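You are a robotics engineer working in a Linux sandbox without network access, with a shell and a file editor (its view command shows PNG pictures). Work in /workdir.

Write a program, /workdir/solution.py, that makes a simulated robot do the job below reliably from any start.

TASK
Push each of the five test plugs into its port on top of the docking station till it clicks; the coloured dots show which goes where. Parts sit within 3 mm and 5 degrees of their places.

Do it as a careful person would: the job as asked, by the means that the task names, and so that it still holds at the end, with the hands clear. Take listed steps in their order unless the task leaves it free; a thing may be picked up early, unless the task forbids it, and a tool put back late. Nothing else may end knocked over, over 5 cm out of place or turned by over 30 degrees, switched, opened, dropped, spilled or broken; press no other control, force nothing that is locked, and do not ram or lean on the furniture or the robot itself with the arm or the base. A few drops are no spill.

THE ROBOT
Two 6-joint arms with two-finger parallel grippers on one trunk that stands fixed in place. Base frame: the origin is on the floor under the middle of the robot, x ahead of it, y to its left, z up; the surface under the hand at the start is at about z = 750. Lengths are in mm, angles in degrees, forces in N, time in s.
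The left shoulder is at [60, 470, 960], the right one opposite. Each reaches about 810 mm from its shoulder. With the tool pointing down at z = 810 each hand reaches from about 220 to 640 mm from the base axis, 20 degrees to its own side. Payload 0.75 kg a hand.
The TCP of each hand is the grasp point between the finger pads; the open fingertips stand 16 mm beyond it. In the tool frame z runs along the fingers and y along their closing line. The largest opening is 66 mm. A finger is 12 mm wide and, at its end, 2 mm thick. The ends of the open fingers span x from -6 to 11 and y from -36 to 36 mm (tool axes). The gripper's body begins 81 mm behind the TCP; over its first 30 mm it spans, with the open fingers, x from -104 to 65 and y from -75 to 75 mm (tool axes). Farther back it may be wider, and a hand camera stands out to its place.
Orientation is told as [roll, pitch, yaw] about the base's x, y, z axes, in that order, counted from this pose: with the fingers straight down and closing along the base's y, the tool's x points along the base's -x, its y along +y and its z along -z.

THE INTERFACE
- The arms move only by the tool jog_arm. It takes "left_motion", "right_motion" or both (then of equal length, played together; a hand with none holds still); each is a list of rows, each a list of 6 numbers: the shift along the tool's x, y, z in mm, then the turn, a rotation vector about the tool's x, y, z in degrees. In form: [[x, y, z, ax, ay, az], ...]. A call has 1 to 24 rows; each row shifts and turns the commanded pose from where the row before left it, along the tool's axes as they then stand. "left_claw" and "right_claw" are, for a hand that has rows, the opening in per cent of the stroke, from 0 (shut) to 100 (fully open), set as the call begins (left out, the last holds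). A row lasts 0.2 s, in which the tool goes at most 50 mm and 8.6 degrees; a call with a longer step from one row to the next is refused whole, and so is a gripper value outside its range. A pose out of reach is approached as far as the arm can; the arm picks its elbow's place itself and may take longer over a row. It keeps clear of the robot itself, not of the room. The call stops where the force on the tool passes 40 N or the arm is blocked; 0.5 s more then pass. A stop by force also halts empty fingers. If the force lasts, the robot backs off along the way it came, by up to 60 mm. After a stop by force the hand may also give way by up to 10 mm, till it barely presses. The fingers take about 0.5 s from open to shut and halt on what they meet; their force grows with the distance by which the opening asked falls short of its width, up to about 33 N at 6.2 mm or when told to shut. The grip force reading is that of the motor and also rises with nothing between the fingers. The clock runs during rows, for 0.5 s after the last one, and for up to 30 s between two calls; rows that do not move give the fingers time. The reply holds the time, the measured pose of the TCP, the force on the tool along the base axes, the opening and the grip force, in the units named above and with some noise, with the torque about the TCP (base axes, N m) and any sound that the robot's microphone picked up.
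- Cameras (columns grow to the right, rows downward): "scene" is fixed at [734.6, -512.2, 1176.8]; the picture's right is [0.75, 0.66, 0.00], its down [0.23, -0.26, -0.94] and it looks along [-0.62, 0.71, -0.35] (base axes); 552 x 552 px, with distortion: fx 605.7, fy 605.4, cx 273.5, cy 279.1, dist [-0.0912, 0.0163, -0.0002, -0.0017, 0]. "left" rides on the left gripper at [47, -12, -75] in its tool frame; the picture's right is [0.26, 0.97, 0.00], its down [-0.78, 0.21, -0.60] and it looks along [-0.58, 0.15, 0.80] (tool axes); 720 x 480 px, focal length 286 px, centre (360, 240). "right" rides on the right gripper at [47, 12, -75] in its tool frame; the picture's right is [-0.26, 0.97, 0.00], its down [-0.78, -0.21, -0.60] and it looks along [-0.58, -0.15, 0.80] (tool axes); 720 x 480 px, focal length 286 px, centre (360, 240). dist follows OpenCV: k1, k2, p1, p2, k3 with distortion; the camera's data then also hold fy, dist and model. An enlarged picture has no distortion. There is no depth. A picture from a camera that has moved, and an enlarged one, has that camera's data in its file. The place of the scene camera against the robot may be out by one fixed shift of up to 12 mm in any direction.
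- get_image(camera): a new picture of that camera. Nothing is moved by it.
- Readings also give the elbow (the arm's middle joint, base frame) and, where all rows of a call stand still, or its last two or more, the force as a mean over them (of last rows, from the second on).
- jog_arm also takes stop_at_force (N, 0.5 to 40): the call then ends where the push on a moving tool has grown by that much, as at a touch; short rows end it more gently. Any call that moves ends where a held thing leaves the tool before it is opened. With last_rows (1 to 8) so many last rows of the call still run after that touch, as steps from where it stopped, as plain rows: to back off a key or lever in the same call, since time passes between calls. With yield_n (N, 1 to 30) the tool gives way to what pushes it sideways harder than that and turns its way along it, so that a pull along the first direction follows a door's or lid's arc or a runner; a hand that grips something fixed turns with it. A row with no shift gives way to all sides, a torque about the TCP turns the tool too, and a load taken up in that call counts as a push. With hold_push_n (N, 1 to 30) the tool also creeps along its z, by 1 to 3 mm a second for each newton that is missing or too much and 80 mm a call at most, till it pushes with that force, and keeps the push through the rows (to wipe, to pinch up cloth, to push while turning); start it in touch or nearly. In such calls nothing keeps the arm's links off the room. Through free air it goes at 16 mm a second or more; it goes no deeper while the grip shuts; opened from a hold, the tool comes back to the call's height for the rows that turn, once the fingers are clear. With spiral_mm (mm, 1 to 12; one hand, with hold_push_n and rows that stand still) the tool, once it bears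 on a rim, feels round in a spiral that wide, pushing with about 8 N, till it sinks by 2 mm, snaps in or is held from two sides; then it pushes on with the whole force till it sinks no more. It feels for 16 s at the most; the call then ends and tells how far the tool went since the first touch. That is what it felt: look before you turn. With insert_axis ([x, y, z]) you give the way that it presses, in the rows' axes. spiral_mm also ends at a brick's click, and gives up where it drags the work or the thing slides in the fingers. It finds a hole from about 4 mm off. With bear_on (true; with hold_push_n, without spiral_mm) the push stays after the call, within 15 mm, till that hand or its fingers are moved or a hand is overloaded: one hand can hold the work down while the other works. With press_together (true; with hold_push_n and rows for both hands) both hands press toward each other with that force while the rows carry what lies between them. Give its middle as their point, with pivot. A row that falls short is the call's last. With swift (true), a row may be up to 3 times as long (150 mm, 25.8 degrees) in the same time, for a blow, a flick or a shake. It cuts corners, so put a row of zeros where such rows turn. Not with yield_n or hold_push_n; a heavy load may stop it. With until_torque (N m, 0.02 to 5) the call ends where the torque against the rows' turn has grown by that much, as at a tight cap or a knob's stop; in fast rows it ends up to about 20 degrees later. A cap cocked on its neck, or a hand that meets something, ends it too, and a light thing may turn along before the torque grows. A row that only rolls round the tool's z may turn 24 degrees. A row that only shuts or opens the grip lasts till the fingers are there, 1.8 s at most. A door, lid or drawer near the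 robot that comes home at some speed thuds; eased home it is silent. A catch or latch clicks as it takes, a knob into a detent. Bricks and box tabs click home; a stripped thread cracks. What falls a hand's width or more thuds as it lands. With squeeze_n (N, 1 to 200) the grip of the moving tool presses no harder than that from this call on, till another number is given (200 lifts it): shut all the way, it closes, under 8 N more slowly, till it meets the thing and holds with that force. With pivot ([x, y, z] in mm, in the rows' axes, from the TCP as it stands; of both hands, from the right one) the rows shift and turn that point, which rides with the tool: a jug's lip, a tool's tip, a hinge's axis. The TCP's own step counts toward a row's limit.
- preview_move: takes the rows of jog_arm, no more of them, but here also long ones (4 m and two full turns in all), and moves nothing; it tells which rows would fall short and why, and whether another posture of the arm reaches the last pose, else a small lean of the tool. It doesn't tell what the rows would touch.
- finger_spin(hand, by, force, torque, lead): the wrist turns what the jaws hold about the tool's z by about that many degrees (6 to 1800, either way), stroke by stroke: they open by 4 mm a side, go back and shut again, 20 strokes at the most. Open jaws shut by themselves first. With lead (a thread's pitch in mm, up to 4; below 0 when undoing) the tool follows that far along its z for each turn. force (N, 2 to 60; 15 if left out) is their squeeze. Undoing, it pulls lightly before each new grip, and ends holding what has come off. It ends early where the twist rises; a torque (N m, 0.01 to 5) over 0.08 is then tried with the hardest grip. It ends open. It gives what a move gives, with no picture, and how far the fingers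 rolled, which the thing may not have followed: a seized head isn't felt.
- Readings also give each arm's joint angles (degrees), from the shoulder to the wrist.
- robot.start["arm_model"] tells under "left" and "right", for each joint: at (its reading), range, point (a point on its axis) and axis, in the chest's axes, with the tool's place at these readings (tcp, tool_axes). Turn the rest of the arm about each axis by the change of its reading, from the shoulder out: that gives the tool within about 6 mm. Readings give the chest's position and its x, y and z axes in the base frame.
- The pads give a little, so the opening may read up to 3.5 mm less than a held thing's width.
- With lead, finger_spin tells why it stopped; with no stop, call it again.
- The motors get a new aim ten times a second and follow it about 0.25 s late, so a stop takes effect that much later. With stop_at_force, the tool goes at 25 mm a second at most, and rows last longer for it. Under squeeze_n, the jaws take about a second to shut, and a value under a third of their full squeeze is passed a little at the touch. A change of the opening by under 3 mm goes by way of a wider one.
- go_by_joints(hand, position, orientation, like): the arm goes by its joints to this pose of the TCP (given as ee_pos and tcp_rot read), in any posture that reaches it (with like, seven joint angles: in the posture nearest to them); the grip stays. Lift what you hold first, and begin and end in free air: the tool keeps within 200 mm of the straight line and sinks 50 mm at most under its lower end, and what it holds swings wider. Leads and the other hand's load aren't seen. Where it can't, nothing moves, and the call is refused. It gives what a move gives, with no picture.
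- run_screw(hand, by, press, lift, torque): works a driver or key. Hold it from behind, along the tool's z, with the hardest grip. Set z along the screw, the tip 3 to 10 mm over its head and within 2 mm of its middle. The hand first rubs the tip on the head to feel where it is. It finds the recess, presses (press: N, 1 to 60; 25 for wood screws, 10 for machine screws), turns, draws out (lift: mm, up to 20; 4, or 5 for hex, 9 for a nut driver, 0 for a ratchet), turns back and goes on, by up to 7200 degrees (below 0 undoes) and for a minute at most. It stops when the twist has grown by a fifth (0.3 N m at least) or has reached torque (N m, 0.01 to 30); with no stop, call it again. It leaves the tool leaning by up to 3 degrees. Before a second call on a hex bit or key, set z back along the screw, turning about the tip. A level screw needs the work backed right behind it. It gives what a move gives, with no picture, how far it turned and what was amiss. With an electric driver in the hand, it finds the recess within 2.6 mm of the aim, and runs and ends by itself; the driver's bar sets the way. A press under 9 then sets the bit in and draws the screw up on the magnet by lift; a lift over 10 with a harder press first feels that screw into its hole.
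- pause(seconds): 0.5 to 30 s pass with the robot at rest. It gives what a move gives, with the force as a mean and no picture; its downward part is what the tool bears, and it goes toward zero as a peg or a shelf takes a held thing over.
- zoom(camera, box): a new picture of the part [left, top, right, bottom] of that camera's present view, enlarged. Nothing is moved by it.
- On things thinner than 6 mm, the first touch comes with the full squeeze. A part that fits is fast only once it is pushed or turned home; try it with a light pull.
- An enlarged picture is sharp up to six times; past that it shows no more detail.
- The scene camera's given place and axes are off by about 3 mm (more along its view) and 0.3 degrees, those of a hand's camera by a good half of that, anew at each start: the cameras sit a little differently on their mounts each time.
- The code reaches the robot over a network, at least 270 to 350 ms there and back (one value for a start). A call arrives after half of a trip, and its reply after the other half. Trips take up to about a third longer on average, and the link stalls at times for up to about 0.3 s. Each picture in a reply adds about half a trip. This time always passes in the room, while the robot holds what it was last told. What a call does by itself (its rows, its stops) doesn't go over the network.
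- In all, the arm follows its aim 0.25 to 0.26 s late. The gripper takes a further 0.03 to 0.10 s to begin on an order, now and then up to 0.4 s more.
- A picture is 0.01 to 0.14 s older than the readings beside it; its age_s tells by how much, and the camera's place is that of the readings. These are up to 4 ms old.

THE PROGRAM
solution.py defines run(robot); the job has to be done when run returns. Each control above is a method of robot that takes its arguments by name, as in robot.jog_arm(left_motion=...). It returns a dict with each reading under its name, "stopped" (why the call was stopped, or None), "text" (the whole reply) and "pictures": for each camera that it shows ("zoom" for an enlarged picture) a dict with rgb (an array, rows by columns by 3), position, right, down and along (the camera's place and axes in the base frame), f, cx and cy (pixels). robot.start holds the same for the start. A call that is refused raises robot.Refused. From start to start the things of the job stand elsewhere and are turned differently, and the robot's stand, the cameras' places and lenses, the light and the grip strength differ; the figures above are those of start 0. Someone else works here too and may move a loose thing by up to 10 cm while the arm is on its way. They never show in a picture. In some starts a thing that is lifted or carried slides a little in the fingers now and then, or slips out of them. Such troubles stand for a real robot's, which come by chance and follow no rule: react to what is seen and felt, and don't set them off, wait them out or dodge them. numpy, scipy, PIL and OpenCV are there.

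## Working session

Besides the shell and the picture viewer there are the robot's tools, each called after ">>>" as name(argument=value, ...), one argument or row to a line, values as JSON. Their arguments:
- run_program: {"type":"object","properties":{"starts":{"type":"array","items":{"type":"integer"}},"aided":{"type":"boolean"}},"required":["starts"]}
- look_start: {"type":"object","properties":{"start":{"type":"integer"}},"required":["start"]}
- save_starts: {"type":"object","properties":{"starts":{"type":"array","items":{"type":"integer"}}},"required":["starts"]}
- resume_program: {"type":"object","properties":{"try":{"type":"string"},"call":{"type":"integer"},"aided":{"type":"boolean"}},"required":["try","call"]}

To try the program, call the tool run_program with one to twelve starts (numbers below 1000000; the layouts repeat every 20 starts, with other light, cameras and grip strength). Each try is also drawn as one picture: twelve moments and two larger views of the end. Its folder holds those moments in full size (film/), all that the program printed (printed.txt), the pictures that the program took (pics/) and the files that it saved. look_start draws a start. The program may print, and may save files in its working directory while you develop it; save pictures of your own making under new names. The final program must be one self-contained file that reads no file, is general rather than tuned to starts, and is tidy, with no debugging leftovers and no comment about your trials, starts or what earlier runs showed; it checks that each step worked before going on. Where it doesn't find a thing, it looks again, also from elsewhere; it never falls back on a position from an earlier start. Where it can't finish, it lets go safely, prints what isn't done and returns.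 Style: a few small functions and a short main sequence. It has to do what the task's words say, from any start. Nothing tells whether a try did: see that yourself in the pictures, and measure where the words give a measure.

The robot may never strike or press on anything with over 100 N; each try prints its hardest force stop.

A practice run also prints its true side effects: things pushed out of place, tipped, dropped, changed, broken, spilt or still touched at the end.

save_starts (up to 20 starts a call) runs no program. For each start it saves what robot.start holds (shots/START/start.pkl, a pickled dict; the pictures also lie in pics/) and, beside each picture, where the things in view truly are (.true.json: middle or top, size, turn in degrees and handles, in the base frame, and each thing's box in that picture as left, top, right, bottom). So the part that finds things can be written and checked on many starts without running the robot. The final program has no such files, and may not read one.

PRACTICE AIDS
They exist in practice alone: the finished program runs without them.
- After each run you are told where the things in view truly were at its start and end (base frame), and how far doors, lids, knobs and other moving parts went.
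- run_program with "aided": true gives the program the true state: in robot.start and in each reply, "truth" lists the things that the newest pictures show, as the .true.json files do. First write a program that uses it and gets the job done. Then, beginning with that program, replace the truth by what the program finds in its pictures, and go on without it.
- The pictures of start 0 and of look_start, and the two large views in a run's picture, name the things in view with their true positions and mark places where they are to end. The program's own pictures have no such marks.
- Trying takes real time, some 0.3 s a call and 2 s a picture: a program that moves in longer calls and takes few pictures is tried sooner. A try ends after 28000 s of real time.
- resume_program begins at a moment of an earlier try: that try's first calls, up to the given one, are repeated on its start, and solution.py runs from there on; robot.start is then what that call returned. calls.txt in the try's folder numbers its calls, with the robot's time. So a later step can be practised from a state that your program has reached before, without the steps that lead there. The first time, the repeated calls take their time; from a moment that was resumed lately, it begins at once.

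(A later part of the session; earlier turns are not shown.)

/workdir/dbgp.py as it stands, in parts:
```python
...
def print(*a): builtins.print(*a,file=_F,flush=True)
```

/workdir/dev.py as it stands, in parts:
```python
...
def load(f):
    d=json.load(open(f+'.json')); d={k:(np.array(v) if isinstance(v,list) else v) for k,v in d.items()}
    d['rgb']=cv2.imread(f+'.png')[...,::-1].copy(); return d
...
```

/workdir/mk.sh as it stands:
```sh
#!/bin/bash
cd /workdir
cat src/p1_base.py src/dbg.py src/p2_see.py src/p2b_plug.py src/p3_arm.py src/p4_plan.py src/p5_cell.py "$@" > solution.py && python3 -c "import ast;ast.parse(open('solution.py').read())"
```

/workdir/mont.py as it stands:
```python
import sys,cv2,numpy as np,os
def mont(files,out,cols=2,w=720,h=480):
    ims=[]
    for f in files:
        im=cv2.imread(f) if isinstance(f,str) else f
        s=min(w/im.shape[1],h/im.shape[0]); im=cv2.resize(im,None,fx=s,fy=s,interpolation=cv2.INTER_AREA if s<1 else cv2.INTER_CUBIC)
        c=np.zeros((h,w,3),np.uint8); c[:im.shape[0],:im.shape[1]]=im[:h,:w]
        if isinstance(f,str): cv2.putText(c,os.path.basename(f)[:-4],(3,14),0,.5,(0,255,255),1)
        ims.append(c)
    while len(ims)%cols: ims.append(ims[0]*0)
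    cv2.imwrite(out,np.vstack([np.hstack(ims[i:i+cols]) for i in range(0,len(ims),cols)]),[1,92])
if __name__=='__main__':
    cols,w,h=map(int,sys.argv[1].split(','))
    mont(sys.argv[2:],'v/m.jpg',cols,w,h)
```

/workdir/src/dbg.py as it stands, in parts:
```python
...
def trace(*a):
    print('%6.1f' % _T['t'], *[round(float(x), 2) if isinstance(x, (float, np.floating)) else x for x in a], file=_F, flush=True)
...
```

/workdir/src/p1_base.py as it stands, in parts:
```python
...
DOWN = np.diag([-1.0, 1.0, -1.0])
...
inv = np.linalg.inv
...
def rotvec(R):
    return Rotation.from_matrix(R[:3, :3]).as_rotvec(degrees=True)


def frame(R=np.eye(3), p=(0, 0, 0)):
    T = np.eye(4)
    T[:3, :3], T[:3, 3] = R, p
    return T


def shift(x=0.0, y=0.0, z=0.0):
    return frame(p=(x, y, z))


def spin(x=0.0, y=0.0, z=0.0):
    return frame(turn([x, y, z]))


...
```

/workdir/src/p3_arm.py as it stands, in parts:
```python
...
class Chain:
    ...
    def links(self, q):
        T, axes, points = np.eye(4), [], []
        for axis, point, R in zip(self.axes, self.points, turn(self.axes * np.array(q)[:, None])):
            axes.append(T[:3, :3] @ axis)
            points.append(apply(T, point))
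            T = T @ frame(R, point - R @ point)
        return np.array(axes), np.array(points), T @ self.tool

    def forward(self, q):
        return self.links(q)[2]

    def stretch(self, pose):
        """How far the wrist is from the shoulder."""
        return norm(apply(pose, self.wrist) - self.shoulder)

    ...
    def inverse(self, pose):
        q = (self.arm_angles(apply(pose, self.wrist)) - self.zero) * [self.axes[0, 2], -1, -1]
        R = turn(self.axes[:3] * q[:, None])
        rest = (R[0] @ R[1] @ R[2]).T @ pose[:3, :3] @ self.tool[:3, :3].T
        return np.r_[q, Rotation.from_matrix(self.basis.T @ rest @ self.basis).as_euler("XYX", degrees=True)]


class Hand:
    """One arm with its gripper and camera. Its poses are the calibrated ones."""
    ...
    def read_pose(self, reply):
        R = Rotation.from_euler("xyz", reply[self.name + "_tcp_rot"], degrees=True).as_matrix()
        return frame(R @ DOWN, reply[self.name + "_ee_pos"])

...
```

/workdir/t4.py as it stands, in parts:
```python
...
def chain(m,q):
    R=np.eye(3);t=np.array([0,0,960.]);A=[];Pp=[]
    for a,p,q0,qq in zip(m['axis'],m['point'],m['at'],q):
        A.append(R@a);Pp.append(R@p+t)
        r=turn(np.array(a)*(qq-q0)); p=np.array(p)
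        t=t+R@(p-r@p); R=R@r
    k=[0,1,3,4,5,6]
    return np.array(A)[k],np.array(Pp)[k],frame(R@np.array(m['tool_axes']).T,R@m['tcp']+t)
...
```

```bash
cd /workdir && cat src/p6_job.py src/p2b_plug.py
```

```text
# ---------------------------------------------------------------- the job

def sight_plug(cell, name, plan):
    """Brings the open fingers over the plug and measures it from there."""
    hand, known = plan.hand, cell.plugs[name]
    hand.grip(plan.opening, 1)
    cell.travel(hand, shift(z=HOVER) @ known @ plan.grasp)
    middle = body_middle(name, known)
    tag('near ' + name)  #D
    pose = find_plug(hand.look(middle, 80), name, middle, TABLE_Z if middle[2] < cell.dock[2, 3] else cell.dock[2, 3], 15)
    tell(name)  #D
    if pose is None:
        cell.seek(name, middle)
        raise Failed("it was not where it had been")
    cell.plugs[name] = pose = nearest_twin(name, pose, known)
    change = gap(pose, known)
    trace('   change', change)  #D
    if norm(change[:3]) > 10 or norm(change[3:]) > 12:
        raise Failed("it lies otherwise than it seemed")
    return pose


def take(cell, name, plan):
    """Picks the plug up."""
    hand, pose = plan.hand, sight_plug(cell, name, plan)
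    hand.line(shift(z=22) @ pose @ plan.grasp)
    hand.settle(shift(z=21) @ pose @ plan.grasp, PAD, 1.5)
    hand.line(shift(z=6) @ pose @ plan.grasp, pace=5)
    tag('between ' + name)  #D
    pose = refit_plug(hand.look(body_middle(name, pose), 70), name, pose, (1, 1, 4, 3, 3, 1.5), np.eye(4))
    if pose is None:
        raise Failed("it is not between the fingers")
    square, width = squared(name, plan.grasp)
    on_table = headroom(name, pose, plan.grasp, width) < 2.5
    hand.line(shift(z=-2 * on_table) @ pose @ plan.grasp, pace=3)
    hand.settle(shift(z=-2 * on_table) @ pose @ plan.grasp, PAD, 2)
    grasp = inv(pose) @ hand.pose
    trace('   grasp off', inv(plan.grasp)[:3, :3] @ gap(grasp, plan.grasp)[3:], 'headroom', headroom(name, pose, grasp, width))  #D
    hand.grip(width + 5)
    hand.grip(0, 4)
    if abs(hand.width + 1.5 - width) > 2.7:
        hand.grip(plan.opening)
        raise Failed("the fingers did not close on it squarely")
    hand.held = inv(squared(name, grasp)[0])
    hand.line(shift(z=HOVER) @ hand.pose, pace=5)
    tag('held ' + name)  #D
    measure_held(hand, name, hand.look(body_middle(name, hand.pose @ hand.held), 70))


def measure_held(hand, name, view):
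    """Updates how the plug sits in the fingers, and notes that it hides what is behind it."""
    if hand.width < KINDS[name].body[1] - 4:
        raise Failed("it slipped out of the fingers")
    pose = refit_plug(view, name, hand.pose @ hand.held, (1.5, 5, 1.5, 3.5, 0.6, 3.5), hand.pose)
    tell(name)  #D
    if pose is not None:
        hand.held = inv(hand.pose) @ pose
    for core in body_core(name), tip_core(name):
        view.screen(apply(hand.pose @ hand.held, core * 1.15))


def release(hand, name):
    """Lets go gently, with time for the plug to come to rest between the fingers, and draws the hand up."""
    width, hand.held = squared(name, inv(hand.held))[1], None
    hand.grip(width + 4, 5)
    hand.grip(width + 11)
    hand.line(shift(z=HOVER) @ hand.pose, pace=6)


def set_down(cell, name, hand, target):
    """Puts the held plug on the table."""
    cell.travel(hand, shift(z=HOVER) @ target @ inv(hand.held))
    tag('down ' + name)  #D
    measure_held(hand, name, hand.look(body_middle(name, hand.pose @ hand.held), 70))
    goal = target @ inv(hand.held)
    hand.line(shift(z=8) @ goal)
    hand.line(shift(z=-3 - min(headroom(name, target, inv(hand.held), hand.width), 0)) @ goal, pace=3)
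    cell.plugs[name] = shift(*(hand.pose @ hand.held - target)[:2, 3]) @ target
    release(hand, name)
    tell(name)  #D


def insert(cell, name, hand, target):
    """Pushes the held plug into its port; tells whether it clicked."""
    tip, dock = KINDS[name].tip[2], cell.dock
    seat = inv(dock) @ target

    def over(height):
        return shift(z=tip + height) @ dock @ seat @ inv(hand.held)

    def sight_port():
        tag('over ' + name)  #D
        middle = (apply(dock @ seat, [0, 0, 0]) + body_middle(name, hand.pose @ hand.held)) / 2
        view = hand.look(middle, 110)
        measure_held(hand, name, view)
        for other in cell.seated:
            view.screen(apply(port_pose(dock, other), body_core(other) * 1.15))
        return refit_dock(view, dock)

    cell.travel(hand, over(36))
    dock = sight_port()
    if dock is None:
        cell.dock = cell.spy_dock()
        raise Failed("its port was not where it had been")
    for force, spiral in (20, 4), (25, 5), (30, 6):
        hand.line(over(14))
        dock = next(pose for pose in (sight_port(), dock) if pose is not None)
        hand.line(over(8), pace=4)
        hand.line(over(4), pace=3)
        hand.settle(over(3.5), apply(hand.held, [0, 0, -tip]))
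        tag('last ' + name); hand.look(apply(dock @ seat, [0, 0, 14]), 70); tell(name)  #D
        clicked = hand.press(force, spiral)
        trace('   PRESSED', name, clicked, (inv(dock @ seat) @ hand.pose @ hand.held)[:3, 3]); tell(name)  #D
        if clicked:
            cell.plugs[name] = target
            cell.seated.add(name)
            release(hand, name)
            return True
        hand.line(shift(z=tip + 12) @ hand.pose, pace=4)
    return False


def recover(cell, name):
    """After a mishap: sets down what is still held, looks for what was lost, and raises the hands."""
    for hand in cell.hands:
        if hand.held is not None and hand.width < KINDS[name].body[1] - 4:
            hand.held = None
            cell.seek(name, hand.pose[:3, 3])
        elif hand.held is not None:
            plan = cell.planner(name).aside(Plan(0, hand, inv(hand.held)))
            set_down(cell, name, hand, cell.plugs[name] if plan.target is None else plan.target)
        hand.rise()


def plug_in(cell, name):
    """Gets one plug home, by way of the table if it has to be taken anew."""
    for _ in range(8):
        try:
            recover(cell, name)
            plan = cell.planner(name).plan(cell.plugs[name]) if name in cell.plugs else NO_PLAN
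            if plan.cost == np.inf:
                return
            trace('PLAN', name, plan.hand.name, plan.cost, 'open', plan.opening, 'lean', np.degrees(np.arctan2(-plan.grasp[2, 0], -plan.grasp[2, 2])), plan.target[:3, 3])  #D
            take(cell, name, plan)
            if plan.target[2, 3] < cell.dock[2, 3] - 10:
                set_down(cell, name, plan.hand, plan.target)
            elif insert(cell, name, plan.hand, plan.target):
                return
        except Failed as trouble:
            print(f"The {name} plug: {trouble}.")
            trace('FAILED', name, trouble)  #D
    recover(cell, name)


def inspect(cell):
    """Looks whether the plugs that clicked are still home."""
    hand = cell.right
    hand.grip(STROKE, 1)
    cell.travel(hand, viewpoint(hand, apply(cell.dock, [15, 0, 25]), 100, -40, 25))
    tag('inspect')  #D
    found = find_dock(hand.look(), cell.dock, 70)
    dock = found[0] if found else cell.dock
    for name in sorted(cell.seated):
        home = port_pose(dock, name)
        pose = refit_plug(hand.look(body_middle(name, home), 80), name, home, (1, 1, 2, 1, 1, 3.5), np.eye(4))
        tell(name)  #D
        if pose is None or pose[2, 3] - home[2, 3] > 3:
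            trace('NOT HOME', name)  #D


def run(robot):
    cell = Cell(robot)
    _T['truth'] = robot.start.get('truth')  #D
    try:
        for hand in cell.hands:
            hand.find_fingers()
        cell.learn_dock()
        for _ in range(3):
            if len(cell.seated) < len(KINDS):
                cell.survey()
                for name in cell.best_order():
                    plug_in(cell, name)
                inspect(cell)
        for hand in cell.hands:
            cell.park(hand)
    except (Failed, robot.Refused) as trouble:
        print(f"Stopped: {trouble}.")
    missing = [name for name in KINDS if name not in cell.seated]
    print("Not plugged in: " + ", ".join(missing) if missing else "All five plugs clicked home.")


# ---------------------------------------------------------------- the plugs

ROUNDING, RING_Z = 1.2, 22.0


def body_core(name):
    """Points whose hull, grown by ROUNDING, is the plug's body."""
    w, t, length = np.array(KINDS[name].body) - 2 * ROUNDING
    if name == "white":
        rings = (w / 2 - 1.2, 0), (w / 2, 1.5), (w / 2, length)
        return np.vstack([circle(36) * r + UP * (z + ROUNDING) for r, z in rings])
    return np.array(list(itertools.product((-w / 2, w / 2), (-t / 2, t / 2), (ROUNDING, length + ROUNDING))))


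def tip_core(name):
    w, t, length = KINDS[name].tip
    if name == "white":
        return np.vstack([circle(12) * w / 2, circle(12) * w / 2 - UP * (length - 1)])
    return np.array(list(itertools.product((-w / 2, w / 2), (-t / 2, t / 2), (0, 1 - length))))


def outline(view, corners, grown):
    """Points on the outline of the corners' hull, about a mm apart, and their outward normals."""
    a = corners[cv2.convexHull(view.project(corners).astype(np.float32), returnPoints=False).ravel()]
    b = np.roll(a, -1, axis=0)
    normals = unit(np.cross(a - view.eye, b - view.eye))
    normals *= np.sign(((a - corners.mean(0)) * normals).sum(1))[:, None]
    ends = np.r_[0, np.cumsum(norm(b - a, axis=1))]
    at = np.arange(0.4, ends[-1], 0.8)
    i = np.searchsorted(ends, at) - 1
    return a[i] + unit(b - a)[i] * (at - ends[i])[:, None] + grown * normals[i], normals[i]


def likeness(view, name):
    """From 0 to 1, how well each pixel has the plug's colour."""
    if name not in view.cache:
        h, s, v = view.hsv.transpose(2, 0, 1)
        if name == "white":
            view.cache[name] = np.clip((0.3 - s) / 0.14, 0, 1) * np.clip((v - 0.2) / 0.25, 0, 1)
        else:
            hue, width, least = KINDS[name].colour
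            near = np.clip(2.5 - 2 * abs((h - hue + 180) % 360 - 180) / width, 0, 1)
            view.cache[name] = near * np.clip((s / least - 1) / 0.7, 0, 1) * np.clip((v - 0.05) / 0.08, 0, 1)
    return view.cache[name]


def filled(view, name, point):
    """The likeness with the lettering closed over, for a plug near this point."""
    size = min(int(view.scale(point)), 12) * 4 + 1
    if (name, size) not in view.cache:
        kernel = cv2.getStructuringElement(cv2.MORPH_ELLIPSE, (size, size))
        view.cache[name, size] = cv2.morphologyEx(likeness(view, name), cv2.MORPH_CLOSE, kernel)
    return view.cache[name, size]


def contrast_edges(view, points, normals, reach, colour=None):
    """The strongest changes of colour across the given edges; with `colour`, those that lead out of it."""
    uv, n, scale = view.across(points, normals)
    reach = max(reach * np.median(scale), 1.5)
    s = profiles(view.rgb[..., 0], uv, n, reach)[0]
    rgb = np.stack([profiles(view.rgb[..., k], uv, n, reach)[1] for k in range(3)])
    change = norm(gaussian_filter1d(rgb, 2.0, order=1), axis=0) * 2.0
    gate = 1 / (change + 10)
    if colour is not None:
        like = gaussian_filter1d(profiles(colour, uv, n, reach)[1], 2.0)
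        gate *= np.clip(np.roll(like, 6, axis=1) - np.roll(like, -6, axis=1), 0, 1)
    gate[:, :6] = gate[:, -6:] = 0
    place, height = peaks(change, s, reach, gate)
    seen = view.inside(uv) & (height > (0.3 if colour is None else 0.1))
    return Edges(points[seen], normals[seen], (place / scale)[seen], scale[seen], np.ones(seen.sum()))


def ring_edges(view, pose, reach):
    """The white plug's dark ring."""
    out = circle(48) @ pose[:3, :3].T
    points = apply(pose, circle(48) * KINDS["white"].body[0] / 2 + UP * RING_Z)
    sight = unit(points - view.eye)
    normals = unit(np.cross(np.cross(out, pose[:3, 2]), sight))
    uv, n, scale = view.across(points, normals)
    blur = 1.7 * np.median(scale)
    reach = max(reach * np.median(scale), 1.5)
    s, grey = profiles(view.rgb[..., 1], uv, n, reach + blur / 2)
    place, height = peaks(gaussian_filter1d(np.log(grey + 20), blur, order=2) * blur ** 2, s, reach)
    seen = view.inside(uv) & ((sight * out).sum(1) < -0.45) & (height > 0.12)
    return Edges(points[seen], normals[seen], (place / scale)[seen], scale[seen], np.zeros(seen.sum()))


def plug_edges(view, name, pose, reach):
    parts = [contrast_edges(view, *outline(view, apply(pose, body_core(name)), ROUNDING), reach, filled(view, name, pose[:3, 3]))]
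    if name == "white":
        pin, normals = outline(view, apply(pose, tip_core(name)), 0)
        along = apply(inv(pose), pin)[:, 2]
        shaft = (along < -3) & (along > 3 - KINDS[name].tip[2])
        parts += [ring_edges(view, pose, reach), contrast_edges(view, pin[shaft], normals[shaft], reach)]
    edges = Edges(*(np.concatenate(column) for column in zip(*parts)))
    shown = ~view.hidden(edges.points)
    return Edges(*(column[shown] for column in edges))


def resting_poses(name, floor):
    """The ways in which the plug can stand or lie on the table, in the rack or on top of the dock."""
    (w, t, _), tip = KINDS[name].body, KINDS[name].tip[2]
    heights = [tip / 2] if floor > TABLE_Z else [tip] + [RACK_HEIGHT] * (name in RACK_SLOTS)
    standing, flat = [shift(z=z) for z in heights], [shift(z=t / 2) @ spin(x=90), shift(z=w / 2) @ spin(y=90)]
    if name == "white":
        return [shift(z=floor) @ rest for rest in standing + [spin(z=yaw) @ flat[0] for yaw in range(0, 180, 10)]]
    return [shift(z=floor) @ spin(z=yaw) @ rest for rest in standing + flat for yaw in range(0, 180, 15)]


def lying(pose):
    return abs(pose[2, 2]) < 0.7


def underside(name, pose):
    return min(apply(pose, body_core(name))[:, 2].min() - ROUNDING, apply(pose, tip_core(name))[:, 2].min())


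def body_middle(name, pose):
    return apply(pose, [0, 0, KINDS[name].body[2] / 2])


def matches(view, name, point, floor, slack):
    """Resting poses within `slack` mm of the point with how well they cover the plug's colour, best first."""
    centre, k, half = view.project(point), 1.5 / view.scale(point), 40
    far = half + int(1.5 * slack)
    colour = cv2.warpAffine(filled(view, name, point), np.c_[np.eye(2) * k, far - k * centre], (2 * far + 1,) * 2)
    found = []
    for rest in resting_poses(name, floor):
        middle = body_middle(name, rest)
        pose = shift(*view.at_height(centre, middle[2]) - middle) @ rest
        uv = view.project(outline(view, apply(pose, body_core(name)), ROUNDING)[0])
        inner = silhouette((uv - centre) * k + half, (2 * half + 1,) * 2)
        band = cv2.dilate(inner, np.ones((9, 9))) - inner
        scores = cv2.matchTemplate(colour, inner / (inner.sum() + 1) - band / (band.sum() + 1), cv2.TM_CCORR)
        _, score, _, at = cv2.minMaxLoc(scores)
        found.append((score, shift(*view.at_height(centre + (np.array(at) + half - far) / k, middle[2]) - middle) @ rest))
    return sorted(found, key=lambda match: -match[0])


def markings(view, name, pose):
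    """How well the picture bears out which faces are the lettered wide ones and which end has the tip."""
    (w, t, length), (tip_w, tip_t, tip) = KINDS[name].body, KINDS[name].tip
    eye, score = apply(inv(pose), view.eye), 0.0
    a, b = (g.ravel() for g in np.meshgrid(np.linspace(-0.3, 0.3, 9), np.linspace(0.15, 0.85, 21)))
    faces = (np.c_[w / 2 * np.sign(eye[0]) + 0 * a, a * t, b * length], -abs(unit(eye)[0])), \
            (np.c_[a * w, t / 2 * np.sign(eye[1]) + 0 * a, b * length], abs(unit(eye)[1]))
    for points, weight in faces if name != "white" else ():
        rgb = np.array([view.sample(view.rgb[..., k], apply(pose, points)) for k in range(3)])
        lettered = rgb.min(0).std() / (rgb.max(0).mean() + 5)
        score += (abs(weight) > 0.15) * 2.5 * weight * (min(lettered, 0.2) - 0.09)
    if pose[2, 2] > 0.7:
        return score
    metal = view.sample(likeness(view, "white"), apply(pose, np.c_[a * tip_w, a * tip_t, -(0.3 + 0.7 * b) * tip]))
    return score + 0.4 * (metal.mean() - 0.4)


def fit_plug(view, name, pose, spread, reaches, visible, **options):
    """The fitted pose, and the share of the plug's outline that the picture bears out; at least the
    share `visible` of it is expected to show."""
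    pose, count, _ = fit_pose(lambda T, reach: plug_edges(view, name, T, reach), pose, spread, reaches, 0.6, **options)
    shown = ~view.hidden(outline(view, apply(pose, body_core(name)), ROUNDING)[0])
    return pose, count / (max(shown.sum(), visible * len(shown)) + (42 if name == "white" else 0))


def find_plug(view, name, point, floor, slack):
    """The pose of the plug that rests near the point, or None."""
    guesses, fits = [], []
    for score, pose in matches(view, name, point, floor, slack)[:16]:
        if score > 0.3 and len(guesses) < 4 and all(norm(gap(pose, other) * [1, 1, 1, 0, 0, 2]) > 20 for other in guesses):
            guesses.append(pose)
    guesses += [pose @ spin(z=90) for pose in guesses if name == "green"]
    guesses += [pose @ shift(z=KINDS[name].body[2]) @ spin(x=180) for pose in guesses if lying(pose)]
    for guess in guesses:
        for tilt in (0.8, 10) if lying(guess) else (1.0,):
            spread = tilt, tilt, 10, 6, 6, 2.5 + tilt / 3 + 2 * (floor > TABLE_Z)
            pose, share = fit_plug(view, name, guess, spread, (2, 1.5, 1, 0.6, 0.5), 0.9)
            fits.append((share + markings(view, name, pose) - 0.02 * (tilt - 1), pose))
    score, pose = max(fits, key=lambda fit: fit[0], default=(0, None))
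    trace('   find', name, score, pose is not None and pose[:3, 3], pose is not None and pose[:3, 2], np.array(sorted(f[0] for f in fits)[::-1][:5]))  #D
    return pose if score > 0.62 else None


def refit_plug(view, name, pose, spread, axes):
    """The pose of a plug that is within about `spread` of the given one, about and along the axes; or None."""
    starts = [np.zeros(6)] + [sign * step for step in np.diag(spread) if step.max() > 3 for sign in (1, -1)]
    fits = []
    for step in starts:
        guess = nudged(pose, np.kron(np.eye(2), axes[:3, :3]) @ step)
        fits.append(fit_plug(view, name, guess, spread, (3, 2, 1.5, 1, 0.6, 0.5), 0.55, prior=pose, axes=axes))
        if fits[-1][1] > 0.9:
            break
    found, share = max(fits, key=lambda fit: fit[1] - 0.01 * norm(gap(fit[0], pose)[3:]))
    trace('   refit', name, share, len(fits), np.kron(np.eye(2), axes[:3, :3].T) @ gap(found, pose))  #D
    return found if share > 0.5 else None


def nearest_twin(name, pose, other):
    """Of the poses in which the plug looks the same, the one nearest to the other."""
    twins = [pose @ spin(z=a) for a in range(0, 360, 2 if name == "white" else 180)]
    return max(twins, key=lambda twin: twin[:3, 0] @ other[:3, 0])


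def likely_places(view, name, grid, floor):
    """The points of a level grid, 2 mm apart, where something with the plug's colour and size shows; likeliest first."""
    colour = view.sample(likeness(view, name), grid).astype(np.float32)
    spot = cv2.GaussianBlur(colour, (0, 0), 2.5) - cv2.GaussianBlur(colour, (0, 0), 8)
    peak = (spot == cv2.dilate(spot, np.ones((11, 11)))) & (spot > 0.17)
    points = [point for point in grid[peak][np.argsort(-spot[peak])] if not view.hidden(point + 14 * circle(8)).any()]
    fits = [matches(view, name, point, floor, 10)[0] for point in points[:8]]
    trace('   places', name, [(round(s, 2), body_middle(name, p).round()) for s, p in fits])  #D
    return [body_middle(name, pose) for score, pose in sorted(fits, key=lambda fit: -fit[0])[:3] if score > 0.4]


def wooden(view, points):
    """Which of the points show as the wooden table top."""
    h, s, v = view.hsv.transpose(2, 0, 1)
    return (view.sample(((h > 5) & (h < 60) & (s > 0.12) & (v > 0.1)) * 1.0, points) > 0.5) & ~view.hidden(points)
```

```bash
cd /workdir && cat src/p2_see.py; cat ld.py lv.py; ls runs
```

```text
# ---------------------------------------------------------------- pictures

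class View:
    """A picture with the pose of its camera."""

    def __init__(self, picture, pose):
        self.rgb = np.asarray(picture["rgb"])
        self.f = picture["f"]
        self.centre = np.array([picture["cx"], picture["cy"]]) - 0.5
        self.pose, self.eye = pose, pose[:3, 3]
        smooth = cv2.GaussianBlur(self.rgb.astype(np.float32) / 255, (0, 0), 0.7)
        self.hsv = cv2.cvtColor(smooth, cv2.COLOR_RGB2HSV)
        self.cache, self.screens = {}, []

    def project(self, points):
        c = (points - self.eye) @ self.pose[:3, :3]
        return c[..., :2] / np.maximum(c[..., 2:], 1.0) * self.f + self.centre

    def ray(self, uv):
        d = (np.asarray(uv, float) - self.centre) / self.f
        return np.concatenate([d, np.ones(d.shape[:-1] + (1,))], -1) @ self.pose[:3, :3].T

    def at_height(self, uv, z):
        d = self.ray(uv)
        return self.eye + d * (z - self.eye[2]) / np.minimum(d[..., 2:], -1e-3)

    def scale(self, point):
        """Pixels per mm at the point."""
        return self.f / max((point - self.eye) @ self.pose[:3, 2], 1.0)

    def sample(self, image, points):
        uv = self.project(points)
        return map_coordinates(image, [uv[..., 1], uv[..., 0]], output=float, order=1)

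    def inside(self, uv, margin=4):
        return ((uv > margin) & (uv < np.array(self.rgb.shape[1::-1]) - 1 - margin)).all(-1)

    def screen(self, points, face=np.eye(4)):
        """Notes a thing in the way: the hull of the points, which lies beyond the plane z = 0 of `face`."""
        self.screens.append((silhouette(self.project(points), self.rgb.shape[:2]), inv(face)))

    def hidden(self, points):
        hidden = ~self.inside(self.project(points))
        for mask, to_face in self.screens:
            beyond = (apply(to_face, points)[:, 2] > 2) | (apply(to_face, self.eye)[2] > 0)
            hidden |= beyond & (self.sample(mask, points) > 0.5)
        return hidden

    def across(self, points, normals):
        """For edges in the planes through the eye with these normals: their pixels, their normals
        in the picture and the pixels per mm across them."""
        n = normals @ self.pose[:3, :2]
        depth = np.maximum((points - self.eye) @ self.pose[:3, 2], 1.0)
        return self.project(points), unit(n), self.f / depth / np.maximum(norm(n, axis=1), 0.1)


def silhouette(uv, size):
    hull = cv2.convexHull(np.round(uv * 16).astype(np.int32))
    return cv2.fillConvexPoly(np.zeros(size, np.uint8), hull, 255, cv2.LINE_AA, 4).astype(np.float32) / 255


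def camera_pose(picture):
    axes = np.array([picture["right"], picture["down"], picture["along"]]).T
    return frame(Rotation.from_matrix(axes).as_matrix(), picture["position"])


def profiles(image, uv, normals, reach):
    """Samples the image every half pixel along the normals."""
    s = np.arange(-2 * reach - 5, 2 * reach + 5, 0.5)
    at = uv[:, None] + s[:, None] * normals[:, None]
    return s, map_coordinates(image, [at[..., 1], at[..., 0]], output=float, order=1, mode="nearest")


def peaks(response, s, reach, gate=1.0):
    """The place and the height of the best peak near the middle of each profile."""
    rows = np.arange(len(response))
    i = (response * gate * np.exp(-0.5 * (s / reach) ** 2)).argmax(1)
    height = (response * gate)[rows, i]
    for _ in range(3):
        i = np.clip(i, 2, len(s) - 3)
        i = i + np.stack([response[rows, i + k] for k in (-1, 0, 1)]).argmax(0) - 1
    a, b, c = (response[rows, i + k] for k in (-1, 0, 1))
    place = s[i] + 0.5 * np.clip(0.5 * (a - c) / np.minimum(a - 2 * b + c, -1e-9), -1, 1)
    return place, height * (abs(place) < 2 * reach)


# Edge points of a model, found in a picture: each lies `miss` mm off along its normal, and a
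# pixel there is 1 / scale mm. Blur makes bright edges (`swell`) seem to stand further out.
Edges = namedtuple("Edges", "points normals miss scale swell")


def fit_pose(measure, pose, spread, reaches, noise=0.35, prior=None, axes=np.eye(4)):
    """Moves the pose until the edges that measure(pose, reach) finds lie on the model. `spread`
    is how far it may stray from the prior (else from where it began), about and along the axes.
    Returns the pose, the number of edge points that fit and their information matrix."""
    prior = pose if prior is None else prior
    stiff = np.kron(np.eye(2), axes[:3, :3].T) / np.array(spread, float)[:, None]
    stiff = np.block([[stiff.T @ stiff, np.zeros((6, 1))], [np.zeros(6), 1 / 0.3 ** 2]])
    for reach in reaches:
        e = measure(pose, reach)
        if len(e.miss) < 12:
            return pose, 0, stiff[:6, :6]
        J = np.c_[np.radians(np.cross(e.points - pose[:3, 3], e.normals)), e.normals]
        J = np.c_[J * e.scale[:, None], e.swell]
        step, astray = np.zeros(7), np.r_[gap(pose, prior), 0]
        for width in np.geomspace(max(reach * np.median(e.scale), 1), 2 * noise, 8):
            left = e.miss * e.scale - J @ step
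            weight = 0.25 / noise ** 2 / (1 + (left / width) ** 2) ** 2
            info = J.T @ (J * weight[:, None]) + stiff
            step = np.linalg.solve(info, J.T @ (weight * e.miss * e.scale) - stiff @ astray)
        pose = nudged(pose, step[:6])
    return pose, int((abs(left) < 2.5 * noise).sum()), inv(inv(info)[:6, :6])


def colour_mask(view, name, least):
    h, s, v = view.hsv.transpose(2, 0, 1)
    if name == "white":
        return (s < 0.2) & (v > 0.35)
    hue, width, _ = KINDS[name].colour
    return (abs((h - hue + 180) % 360 - 180) < min(width, 35)) & (s > least) & (v > 0.12)


def blobs(mask, least):
    """The outlines of the patches of a mask."""
    found = cv2.findContours(mask.astype(np.uint8), cv2.RETR_LIST, cv2.CHAIN_APPROX_NONE)[0]
    return [c[:, 0].astype(np.float32) for c in found if cv2.contourArea(c, True) < -least]


# ---------------------------------------------------------------- the dock

DOT_X, DOT_RADIUS, RIM_Z = -10.64, 3.64, 0.34
LABEL_X, LABEL_Z = -15.3, (-5.5, -32.5)


def dock_marks():
    """Rows of point, outward normal, face normal, and 1 for a thin line or 0 for an edge."""
    marks = []
    for name, kind in KINDS.items():
        (hx, hy), y = kind.rim, kind.port_y
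        for n in circle(20):
            marks.append([*(n * DOT_RADIUS + [DOT_X, y, 0]), *n, *UP, 0])
            if name == "white":
                marks.append([*(n * hx + [0, y, RIM_Z]), *n, *UP, 1])
        for s in (-1, 1) if name != "white" else ():
            marks += [[s * hx, y + t, RIM_Z, s, 0, 0, *UP, 1] for t in np.linspace(1.2 - hy, hy - 1.2, 9)]
            marks += [[t, y + s * hy, RIM_Z, 0, s, 0, *UP, 1] for t in np.linspace(1.2 - hx, hx - 1.2, 4)]
    for y, (z, s) in itertools.product(np.arange(-110, 111, 10), zip(LABEL_Z, (1, -1))):
        marks.append([LABEL_X, y, z, 0, 0, s, -1, 0, 0, 0])
    return np.array(marks, float)


DOCK_MARKS = dock_marks()


def dock_edges(view, dock, reach):
    points = apply(dock, DOCK_MARKS[:, :3])
    out, face = (DOCK_MARKS[:, k:k + 3] @ dock[:3, :3].T for k in (3, 6))
    sight = unit(points - view.eye)
    normals = unit(np.cross(np.cross(out, face), sight))
    normals *= np.sign((normals * out).sum(1))[:, None]
    uv, n, scale = view.across(points, normals)
    seen = ~view.hidden(points) & ((sight * face).sum(1) < -0.17)
    size = np.median(scale[seen]) if seen.any() else 1.0
    reach, line, blur = max(reach * size, 1.2), DOCK_MARKS[:, 9] > 0, max(1.4, 0.5 * size)
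    s, grey = profiles(view.rgb.max(2), uv, n, reach)
    ridge = -gaussian_filter1d(grey, blur, order=2) * blur ** 2 * 3
    edge = -gaussian_filter1d(grey, 1.6, order=1) * 1.6
    place, height = peaks(np.where(line[:, None], ridge, edge), s, reach)
    seen &= height > 0.15 * (np.percentile(grey, 25, axis=1) + 15)
    return Edges(points[seen], normals[seen], (place / scale)[seen], scale[seen], ~line[seen])


def dot_spots(view, z):
    """Round patches of the dots' size and colours, as (name, place at height z)."""
    value = view.hsv[..., 2]
    bright = value > 0.7 * cv2.dilate(value, np.ones((7, 7)))
    spots = []
    for name in KINDS:
        for outline in blobs(colour_mask(view, name, 0.3) & bright, 3):
            flat = view.at_height(outline, z)
            middle, sides, _ = cv2.minAreaRect(flat[:, :2].astype(np.float32))
            if 3.5 < min(sides) and max(sides) < 11:
                spots.append((name, np.r_[middle, z]))
    return spots


def dock_guesses(view, expected, slack):
    """Level poses of the dock that put several dots on patches of their colours, best first."""
    spots = dot_spots(view, expected[2, 3])
    guesses = {}
    for (a, p), (b, q) in itertools.combinations(spots, 2):
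        if a == b or not 0.8 < norm(p - q) / abs(KINDS[a].port_y - KINDS[b].port_y) < 1.25:
            continue
        pitch = (p - q) / (KINDS[a].port_y - KINDS[b].port_y)
        middle = p - pitch * KINDS[a].port_y
        hits = [i for i, (c, r) in enumerate(spots) if norm(middle + pitch * KINDS[c].port_y - r) < 5]
        y = unit(pitch)
        pose = frame(np.c_[np.cross(y, UP), y, UP], middle) @ shift(x=-DOT_X)
        if norm(gap(pose, expected)) < slack:
            guesses[tuple(hits)] = pose
    best = sorted(guesses, key=len, reverse=True)[:5]
    return [(guesses[hits], [spots[i] for i in hits]) for hits in best]


def fit_dock(view, pose, spread, reaches, prior=None):
    return fit_pose(lambda T, reach: dock_edges(view, T, reach), pose, spread, reaches, prior=prior)


def find_dock(view, expected, slack):
    """The dock's pose as this picture shows it and its information matrix, or None."""
    fits = [fit_dock(view, expected, (2, 2, 2, 5, 5, 5), (3, 2, 1, 0.5, 0.4))]
    for pose, spots in dock_guesses(view, expected, slack):
        dots = np.array([[DOT_X, KINDS[name].port_y, 0] for name, _ in spots])
        uv = view.project(np.array([p for _, p in spots]))
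        step = least_squares(lambda x: np.r_[(view.project(apply(nudged(pose, x), dots)) - uv).ravel(),
                                             x[:3] / 3, x[3:] / 10], np.zeros(6)).x
        fits.append(fit_dock(view, nudged(pose, step), (4, 4, 4, 10, 10, 10), (1.5, 1, 0.6, 0.4)))
    pose, count, info = max(fits, key=lambda fit: fit[1])
    return (pose, info) if count >= 60 else None



def refit_dock(view, dock):
    """The dock's pose from a close view of as little as one port, or None."""
    fits = [fit_dock(view, shift(*step) @ dock, (0.4, 0.4, 1.2, 4, 4, 1.2), (2.5, 1.5, 1, 0.5, 0.4), dock)
            for step in [(0, 0, 0), *4.5 * circle(6)]]
    pose, count, _ = max(fits, key=lambda fit: fit[1])
    trace('   port', count, [f[1] for f in fits], gap(pose, dock))  #D
    return pose if count >= 24 else None
import pickle,json,time
exec(''.join(open(f'src/{p}.py').read() for p in ('p1_base','p2_see','p2b_plug','p3_arm','p4_plan')))
from lv import lv
from mont import mont
np.set_printoptions(precision=2, suppress=True, linewidth=200)
def trace(*a): pass
def true_pose(t):
    name=t['name'].split()[0]; k=KINDS[name]
    R=turn([0,0,t['yaw']])@turn([t['tilt'],0,0])
    return frame(R,t['centre'])@shift(z=-(k.body[2]-k.tip[2])/2)
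def getview(run,n):
    d=lv(run,n); v=View(d['picture'],d['pose'])
    for side in 1,-1: v.screen(apply(d['tool'],finger(side,d['width'])[FINGER[:,2]>-40]),d['tool']@spin(x=-90*side)@shift(z=d['width']/2))
    return d,v
def draw(view,name,pose,e=None,crop=True,im=None):
    im=view.rgb[...,::-1].copy() if im is None else im
    for core,g,c in ((body_core(name),ROUNDING,(255,0,255)),(tip_core(name),0,(255,255,0))):
        uv=view.project(outline(view,apply(pose,core),g)[0])
        cv2.polylines(im,[np.round(uv*16).astype(np.int32)],True,c,1,cv2.LINE_AA,4)
    if e is not None:
        for p,ok in zip(view.project(e.points+e.normals*e.miss[:,None]),abs(e.miss*e.scale)<1):
            cv2.circle(im,tuple(np.round(p*16).astype(int)),20,(0,255,0) if ok else (0,0,255),-1,cv2.LINE_AA,4)
    if crop:
        uv=view.project(apply(pose,np.vstack([body_core(name),tip_core(name)]))); c=(uv.min(0)+uv.max(0))/2; r=np.ptp(uv,axis=0).max()*.7+8
        x0,y0=np.clip(c-r,0,[700,460]).astype(int); x1,y1=np.maximum(c+r,[x0+10,y0+10]).astype(int); im=im[y0:y1,x0:x1]
    return im
import glob
def views(run,tags):
    for n in range(len(glob.glob(f'runs/{run}/view*'))):
        d=pickle.load(open(f'runs/{run}/view{n:03d}.pkl','rb'))
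        if d['tag'].startswith(tags): yield (n,*getview(run,n))
def truth_of(run,d,name):
    m=pickle.load(open(f'runs/{run}/meta.pkl','rb'))
    t=[t for t in d['truth']+m['truth'] if t['name'].startswith(name)][0]
    return m['M']@true_pose(t)
import pickle,cv2,numpy as np,sys
from mont import mont
def lv(run,n):
    d=pickle.load(open(f'runs/{run}/view{n:03d}.pkl','rb')); d['picture']['rgb']=cv2.imdecode(d['picture']['png'],1); return d
def show(run,ns,cols=3,w=600,h=400,out='v/m.jpg'):
    ims=[]
    for n in ns:
        d=lv(run,n); im=d['picture']['rgb'][...,::-1].copy(); cv2.putText(im,f"{n} {d['tag']}",(5,25),0,.8,(0,255,255),2); ims.append(im)
    mont(ims,out,cols,w,h)
if __name__=='__main__':
    c,w,h=map(int,sys.argv[2].split(','))
    show(sys.argv[1],[int(a) for a in sys.argv[3:]],c,w,h)
002_start0
003_start0
003_start9
004_start0
004_start9
005_start9
006_start5
007_start0
007_start12
007_start15
007_start18
007_start3
007_start7
008_start0
```

```bash
cd /workdir && grep -n "PLAN" runs/008_start0/dbg.txt; awk 'NR>=0' runs/008_start0/dbg.txt | sed -n '/PLAN green/,/PLAN yellow/p' | cut -c1-210 | head -120
```

```text
79:  86.0 PLAN green left 2.39 open 34.0 lean 45.0 [ 361.25 -142.24  835.57]
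175: 210.7 PLAN yellow right 0.59 open 32.0 lean 10.0 [361.11 -97.24 835.57]
230: 269.1 PLAN red left 0.01 open 29.0 lean 20.0 [360.96 -52.24 835.57]
289: 334.1 PLAN white left 10.9 open 31.0 lean -90.0 [282.28 168.51 755.5 ]
332: 400.8 PLAN white right 6.48 open 31.0 lean 50.0 [ 361.54 -232.24  835.57]
  86.0 PLAN green left 2.39 open 34.0 lean 45.0 [ 361.25 -142.24  835.57]
 100.0       jog l 1 {'left_claw': 51.515151515151516} [ 328.9   400.84 1016.44] F [ 7.7 -1.3  2.6] w 33.9  
 105.5       jog r 23  [ 329.46 -399.08 1021.63] F [8.  2.8 4. ] w 66.2  
 110.2       jog l 19  [476.54  96.6  924.49] F [-8.8  6.6  1.9] w 33.9  
 112.8       jog l 9  [481.79  96.97 821.52] F [ 0.2 -0.4  3.4] w 33.9  
 112.8 == near green
 112.8    [view 18 left f=582]
 112.8    find green 1.13 [480.9   92.19 766.56] [ 0. -0.  1.] [1.13 1.13 1.07 1.06 0.66]
 112.8    TRUTH [([481.0, 89.0, 771.0], 102.0, 0)] dock [[360.0, -145.0, 797.0]]
 112.8    change [ 0.06  0.81  1.15  1.44 -2.07  4.51]
 115.0       jog l 1  [479.45  94.05 813.81] F [-7.5  7.1  3.5] w 33.9  
 115.0    miss [0.95 0.5  1.19] [-0.15  0.07  0.01]
 116.5       jog l 3  [479.69  93.32 800.35] F [-8.2  4.2  5.2] w 33.9  
 116.5 == between green
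 116.5    [view 19 left f=640]
 116.5    refit green 0.77 3 [-0.77 -0.53  2.05  0.58  0.2  -0.09]
 118.6       jog l 3  [482.11  94.9  795.55] F [ 3.3 -0.9  3. ] w 33.9  
 118.6    miss [-1.49  0.27 -1.72] [0.4  0.26 0.15]
 118.6    grasp off [-1.63  1.35 -0.75] headroom 22.47
 120.3       jog l 3 {'left_claw': 28.78787878787879} [481.12  95.81 794.36] F [ 0.9 -0.1  3.4] w 19.0  
 122.1       jog l 4 {'left_claw': 0.0} [481.33  95.51 794.06] F [1.3 1.4 4.1] w 12.6  
 124.4       jog l 7  [478.98  96.67 816.31] F [ 8.1 -4.9 -7.2] w 12.6  
 124.4 == held green
 124.4    [view 20 left f=634]
 124.4    refit green 0.72 7 [-1.65 -4.44 -0.96 -2.31  0.34  0.29]
 124.4    TRUTH [([479.0, 90.0, 794.0], 105.0, 0)] dock [[360.0, -145.0, 797.0]]
 127.8       jog l 8  [476.59  97.54 928.67] F [ 0.1  1.  -6.2] w 12.6  
 132.3       jog l 18  [ 360.64 -140.06  934.59] F [-12.3  19.2  -1.6] w 12.6  
 133.7       jog l 2  [ 361.92 -140.84  914.72] F [ 2.2 -3.6  3.9] w 12.6  
 133.7 == over green
 133.7    [view 21 left f=439]
 133.7    refit green 0.83 7 [ 1.48  4.34  0.73  0.66 -0.3  -0.72]
 133.7    TRUTH [([361.0, -146.0, 892.0], 88.0, 5)] dock [[360.0, -145.0, 797.0]]
 133.7    port 95 [95, 16, 95, 95, 30, 95, 95] [-0.59 -0.01  0.05 -0.58 -1.4   0.89]
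 136.6       jog l 3  [ 361.52 -139.4   878.39] F [ 13.7 -18.6  -2.9] w 12.6  
 136.6 == over green
 136.6    [view 22 left f=420]
 136.6    refit green 0.91 1 [ 0.05 -0.16  0.11 -0.08  0.05  0.13]
 136.6    TRUTH [([360.0, -145.0, 856.0], 89.0, 1)] dock [[360.0, -145.0, 797.0]]
 136.6    port 44 [42, 44, 43, 42, 23, 43, 43] [-0.02 -0.01  0.07  0.37 -0.21  1.55]
 139.2       jog l 3  [ 360.48 -140.77  885.97] F [ 11.4 -15.7  -4. ] w 12.6  
 140.5       jog l 2  [ 359.19 -143.19  886.6 ] F [ 2.2 -3.   1.2] w 12.6  
 140.5    miss [ 1.4   2.53 -4.46] [0.23 0.5  0.06]
 141.5       jog l 1  [ 362.54 -141.    885.89] F [ 1.4 -2.   1.2] w 12.6  
 141.5    miss [-1.91  0.47 -3.76] [ 0.43  0.43 -0.06]
 142.6       jog l 1  [ 361.06 -140.99  885.08] F [-5.4  7.9  1.6] w 12.6  
 142.6    miss [-0.08  0.33 -2.95] [ 0.24 -0.05 -0.16]
 142.6 == last green
 142.6    [view 23 left f=661]
 142.6    TRUTH [([359.0, -148.0, 863.0], 90.0, 0)] dock [[360.0, -145.0, 797.0]]
 161.7       jog l 2 {'hold_push_n': 20, 'spiral_mm': 4, 'insert_axis': [0.719448515335844, 0.0009313333692698518, 0.6945451507275864]} [ 364.89 -143.32  879.18] F [ 4.8 -5.2 13.3] w 12.6  the left tool went si
 161.7    PRESSED green False [-3.73 -3.99 13.63]
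 161.7    TRUTH [([363.0, -150.0, 857.0], 90.0, 1)] dock [[360.0, -145.0, 797.0]]
 163.9       jog l 7  [ 362.48 -138.7   877.8 ] F [-3.5  3.1 -3.3] w 12.6  
 165.2       jog l 2  [ 360.34 -138.87  879.01] F [-0.2  1.  -5.6] w 12.6  
 165.2 == over green
 165.2    [view 24 left f=423]
 165.2    refit green 0.84 7 [ 0.07  1.21 -0.25  0.19 -0.1  -0.49]
 165.2    TRUTH [([359.0, -145.0, 857.0], 90.0, 2)] dock [[360.0, -145.0, 797.0]]
 165.2    port 45 [45, 45, 45, 45, 22, 45, 45] [ 0.24 -0.03  0.18  0.7   1.29  0.36]
 167.9       jog l 2  [ 360.55 -140.18  886.66] F [ 11.4 -17.4  -4.6] w 12.6  
 169.2       jog l 2  [ 361.6  -139.8   885.85] F [ 5.4 -7.5  2.7] w 12.6  
 169.2    miss [-0.07  0.58 -3.62] [ 0.46  0.11 -0.1 ]
 169.2 == last green
 169.2    [view 25 left f=652]
 169.2    TRUTH [([360.0, -146.0, 864.0], 90.0, 1)] dock [[360.0, -145.0, 797.0]]
 183.1       jog l 2 {'hold_push_n': 25, 'spiral_mm': 5, 'insert_axis': [0.733880612834658, -0.00691624720272248, 0.6792432639563363]} [ 361.82 -145.84  865.9 ] F [-2.9  5.6  1.3] w 12.6 stopped in row 2 (left 
 183.1    PRESSED green False [-8.62 -0.89  0.45]
 183.1    TRUTH [([360.0, -150.0, 847.0], 91.0, 15)] dock [[360.0, -147.0, 797.0]]
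 185.4       jog l 7  [ 359.79 -143.02  867.08] F [  0.   -2.  -12.1] w 12.6  
 187.1       jog l 4  [ 361.22 -140.71  905.45] F [-1.4  0.6 -5.9] w 12.6  
 187.1 == over green
 187.1    [view 26 left f=416]
 187.1    refit green 0.89 7 [-0.96  7.59  1.26  0.33  0.21 -5.46]
 187.1    TRUTH [([360.0, -144.0, 886.0], 90.0, 14)] dock [[360.0, -136.0, 797.0]]
 187.1    port 90 [0, 9, 90, 90, 0, 0, 11] [-0.13 -0.09 -0.07 -0.52  8.78 -0.93]
 190.7       jog l 7  [ 362.37 -132.01  882.03] F [ 4.2 -7.1  0.5] w 12.6  
 192.0       jog l 2  [ 362.54 -132.02  881.44] F [ 1.7 -2.3  1.3] w 12.6  
 192.0    miss [-1.03  0.44 -3.68] [ 0.26 -0.   -0.28]
 193.2       jog l 1  [ 359.46 -132.4   880.43] F [-4.8  6.7  2.3] w 12.6  
 193.2    miss [ 2.02  0.68 -2.66] [0.05 0.1  0.35]
 194.2       jog l 1  [ 361.97 -132.92  881.23] F [-9.3 12.3  1.7] w 12.6  
 194.2    miss [-0.61  1.25 -3.47] [0.14 0.27 0.3 ]
 195.3       jog l 1  [ 362.94 -131.74  878.06] F [ 2.1 -3.5  2.1] w 12.6  
 195.3    miss [-1.46  0.1  -0.3 ] [ 0.16  0.05 -0.36]
 196.3       jog l 1  [ 361.63 -131.03  876.76] F [-6.2 10.3  2.8] w 12.6  
 196.3 == last green
 196.3    [view 27 left f=625]
 196.3    TRUTH [([359.0, -137.0, 856.0], 90.0, 7)] dock [[360.0, -136.0, 797.0]]
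 202.6       jog l 2 {'hold_push_n': 30, 'spiral_mm': 6, 'insert_axis': [0.8126132031968201, 0.02272580874000002, 0.5823601287925857]} [ 363.13 -137.86  864.96] F [-4.9  7.4  3.2] w 12.6 stopped in row 2 (left 
 202.6    PRESSED green True [-7.08 -1.86  3.72]
 202.6    TRUTH [([361.0, -143.0, 845.0], 89.0, 9)] dock [[360.0, -141.0, 797.0]]
 205.6       jog l 5 {'left_claw': 27.272727272727273} [ 362.74 -137.75  865.15] F [-2.2  1.6 -0.4] w 17.8  
 207.2       jog l 3 {'left_claw': 37.878787878787875} [ 362.34 -137.84  865.35] F [-3.3  3.8 -0.4] w 25.1  
 209.3       jog l 6  [ 363.13 -136.07  884.41] F [ 4.2 -5.5 -5.9] w 25.1  
 210.7       jog l 3  [ 363.65 -137.23  923.77] F [-1.   0.2 -6.5] w 25.1  
 210.7 PLAN yellow right 0.59 open 32.0 lean 10.0 [361.11 -97.24 835.57]
```

```bash
cd /workdir && cat > src/e_fric.py <<'EOF'

def run(robot):
    hands = [Hand(robot, "left"), Hand(robot, "right")]
    aims = [h.read_pose(robot.start) for h in hands]
    log = []
    def rec(reply, what):
        for h, a in zip(hands, aims):
            h.q = h.chain.inverse(h.read_pose(reply))
            log.append(dict(hand=h.name, what=what, t=reply['time'], qa=h.chain.inverse(a), q=h.q.copy(), aim=a.copy(), joints=reply[h.name + '_joint angles'] if h.name + '_joint angles' in reply else None,
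                            F=np.array(reply[h.name + '_force']), T=np.array(reply[h.name + '_ft_torque']), links=h.chain.links(h.q), stopped=reply['stopped']))
    def go(paths, what):
        rows = {}
        for i, (h, path) in enumerate(zip(hands, paths)):
            poses = [aims[i]] + [h.chain.forward(q) for q in path]
            rows[h.name + '_motion'] = [np.r_[D[:3, 3], rotvec(D)].tolist() for D in (inv(a) @ b for a, b in zip(poses, poses[1:]))]
            aims[i] = poses[-1]
        rec(robot.jog_arm(**rows), what)
    def ramp(qs, n, what):
        q0 = [h.chain.inverse(a) for h, a in zip(hands, aims)]
        go([[a + (b - a) * t for t in np.arange(1, n + 1) / n] for a, b in zip(q0, qs)], what)
    rec(robot.start, 'start')
    rng = np.random.default_rng(1)
    for k, (x, y, lean) in enumerate([(400, 330, 0), (560, 250, 20), (690, 400, 45)]):
        goals = []
        for h in hands:
            p = np.array([x, h.side * y, 930.0]); d = p - h.chain.shoulder
            pose = shift(*p) @ spin(z=np.degrees(np.arctan2(d[1], d[0]))) @ spin(y=-lean) @ frame(DOWN)
            trace(h.name, h.chain.stretch(pose))
            goals.append(h.chain.inverse(pose))
        ramp(goals, 24, 'move')
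        go([[g] * 3 for g in goals], 'wait')
        for off in list(np.arange(1, 11) * 0.25) + list(2.5 - np.arange(1, 17) * 0.25):
            ramp([g + off * np.array([.3, 1, .5, .3, .3, .3]) for g in goals], 1, 'stair')
        for _ in range(26):
            off = rng.normal(size=6) * [.6, 1.5, 1.5, 1, 1, 1]
            n = int(rng.choice([1, 2, 3, 6]))
            ramp([g + off for g in goals], n, 'rand%d' % n)
            if rng.random() < .3:
                go([[g + off] * 2 for g in goals], 'wait')
    _pk.dump(log, open('log.pkl', 'wb'))
EOF
./mk.sh src/e_fric.py && grep -n "joint" runs/008_start0/calls.txt | head -3; python3 - <<'EOF'
import pickle
s=pickle.load(open('/workdir/shots/0/start.pkl','rb')); print(s.keys())
EOF
```

```text
dict_keys(['stopped', 'text', 'time', 'left_ee_pos', 'left_tcp_rot', 'left_force', 'left_ft_torque', 'left_width', 'left_gripper_force', 'left_joint angles', 'left_elbow', 'right_ee_pos', 'right_tcp_rot', 'right_force', 'right_ft_torque', 'right_width', 'right_gripper_force', 'right_joint angles', 'right_elbow', 'chest position', 'chest axes', 'pictures', 'arm_model'])
```

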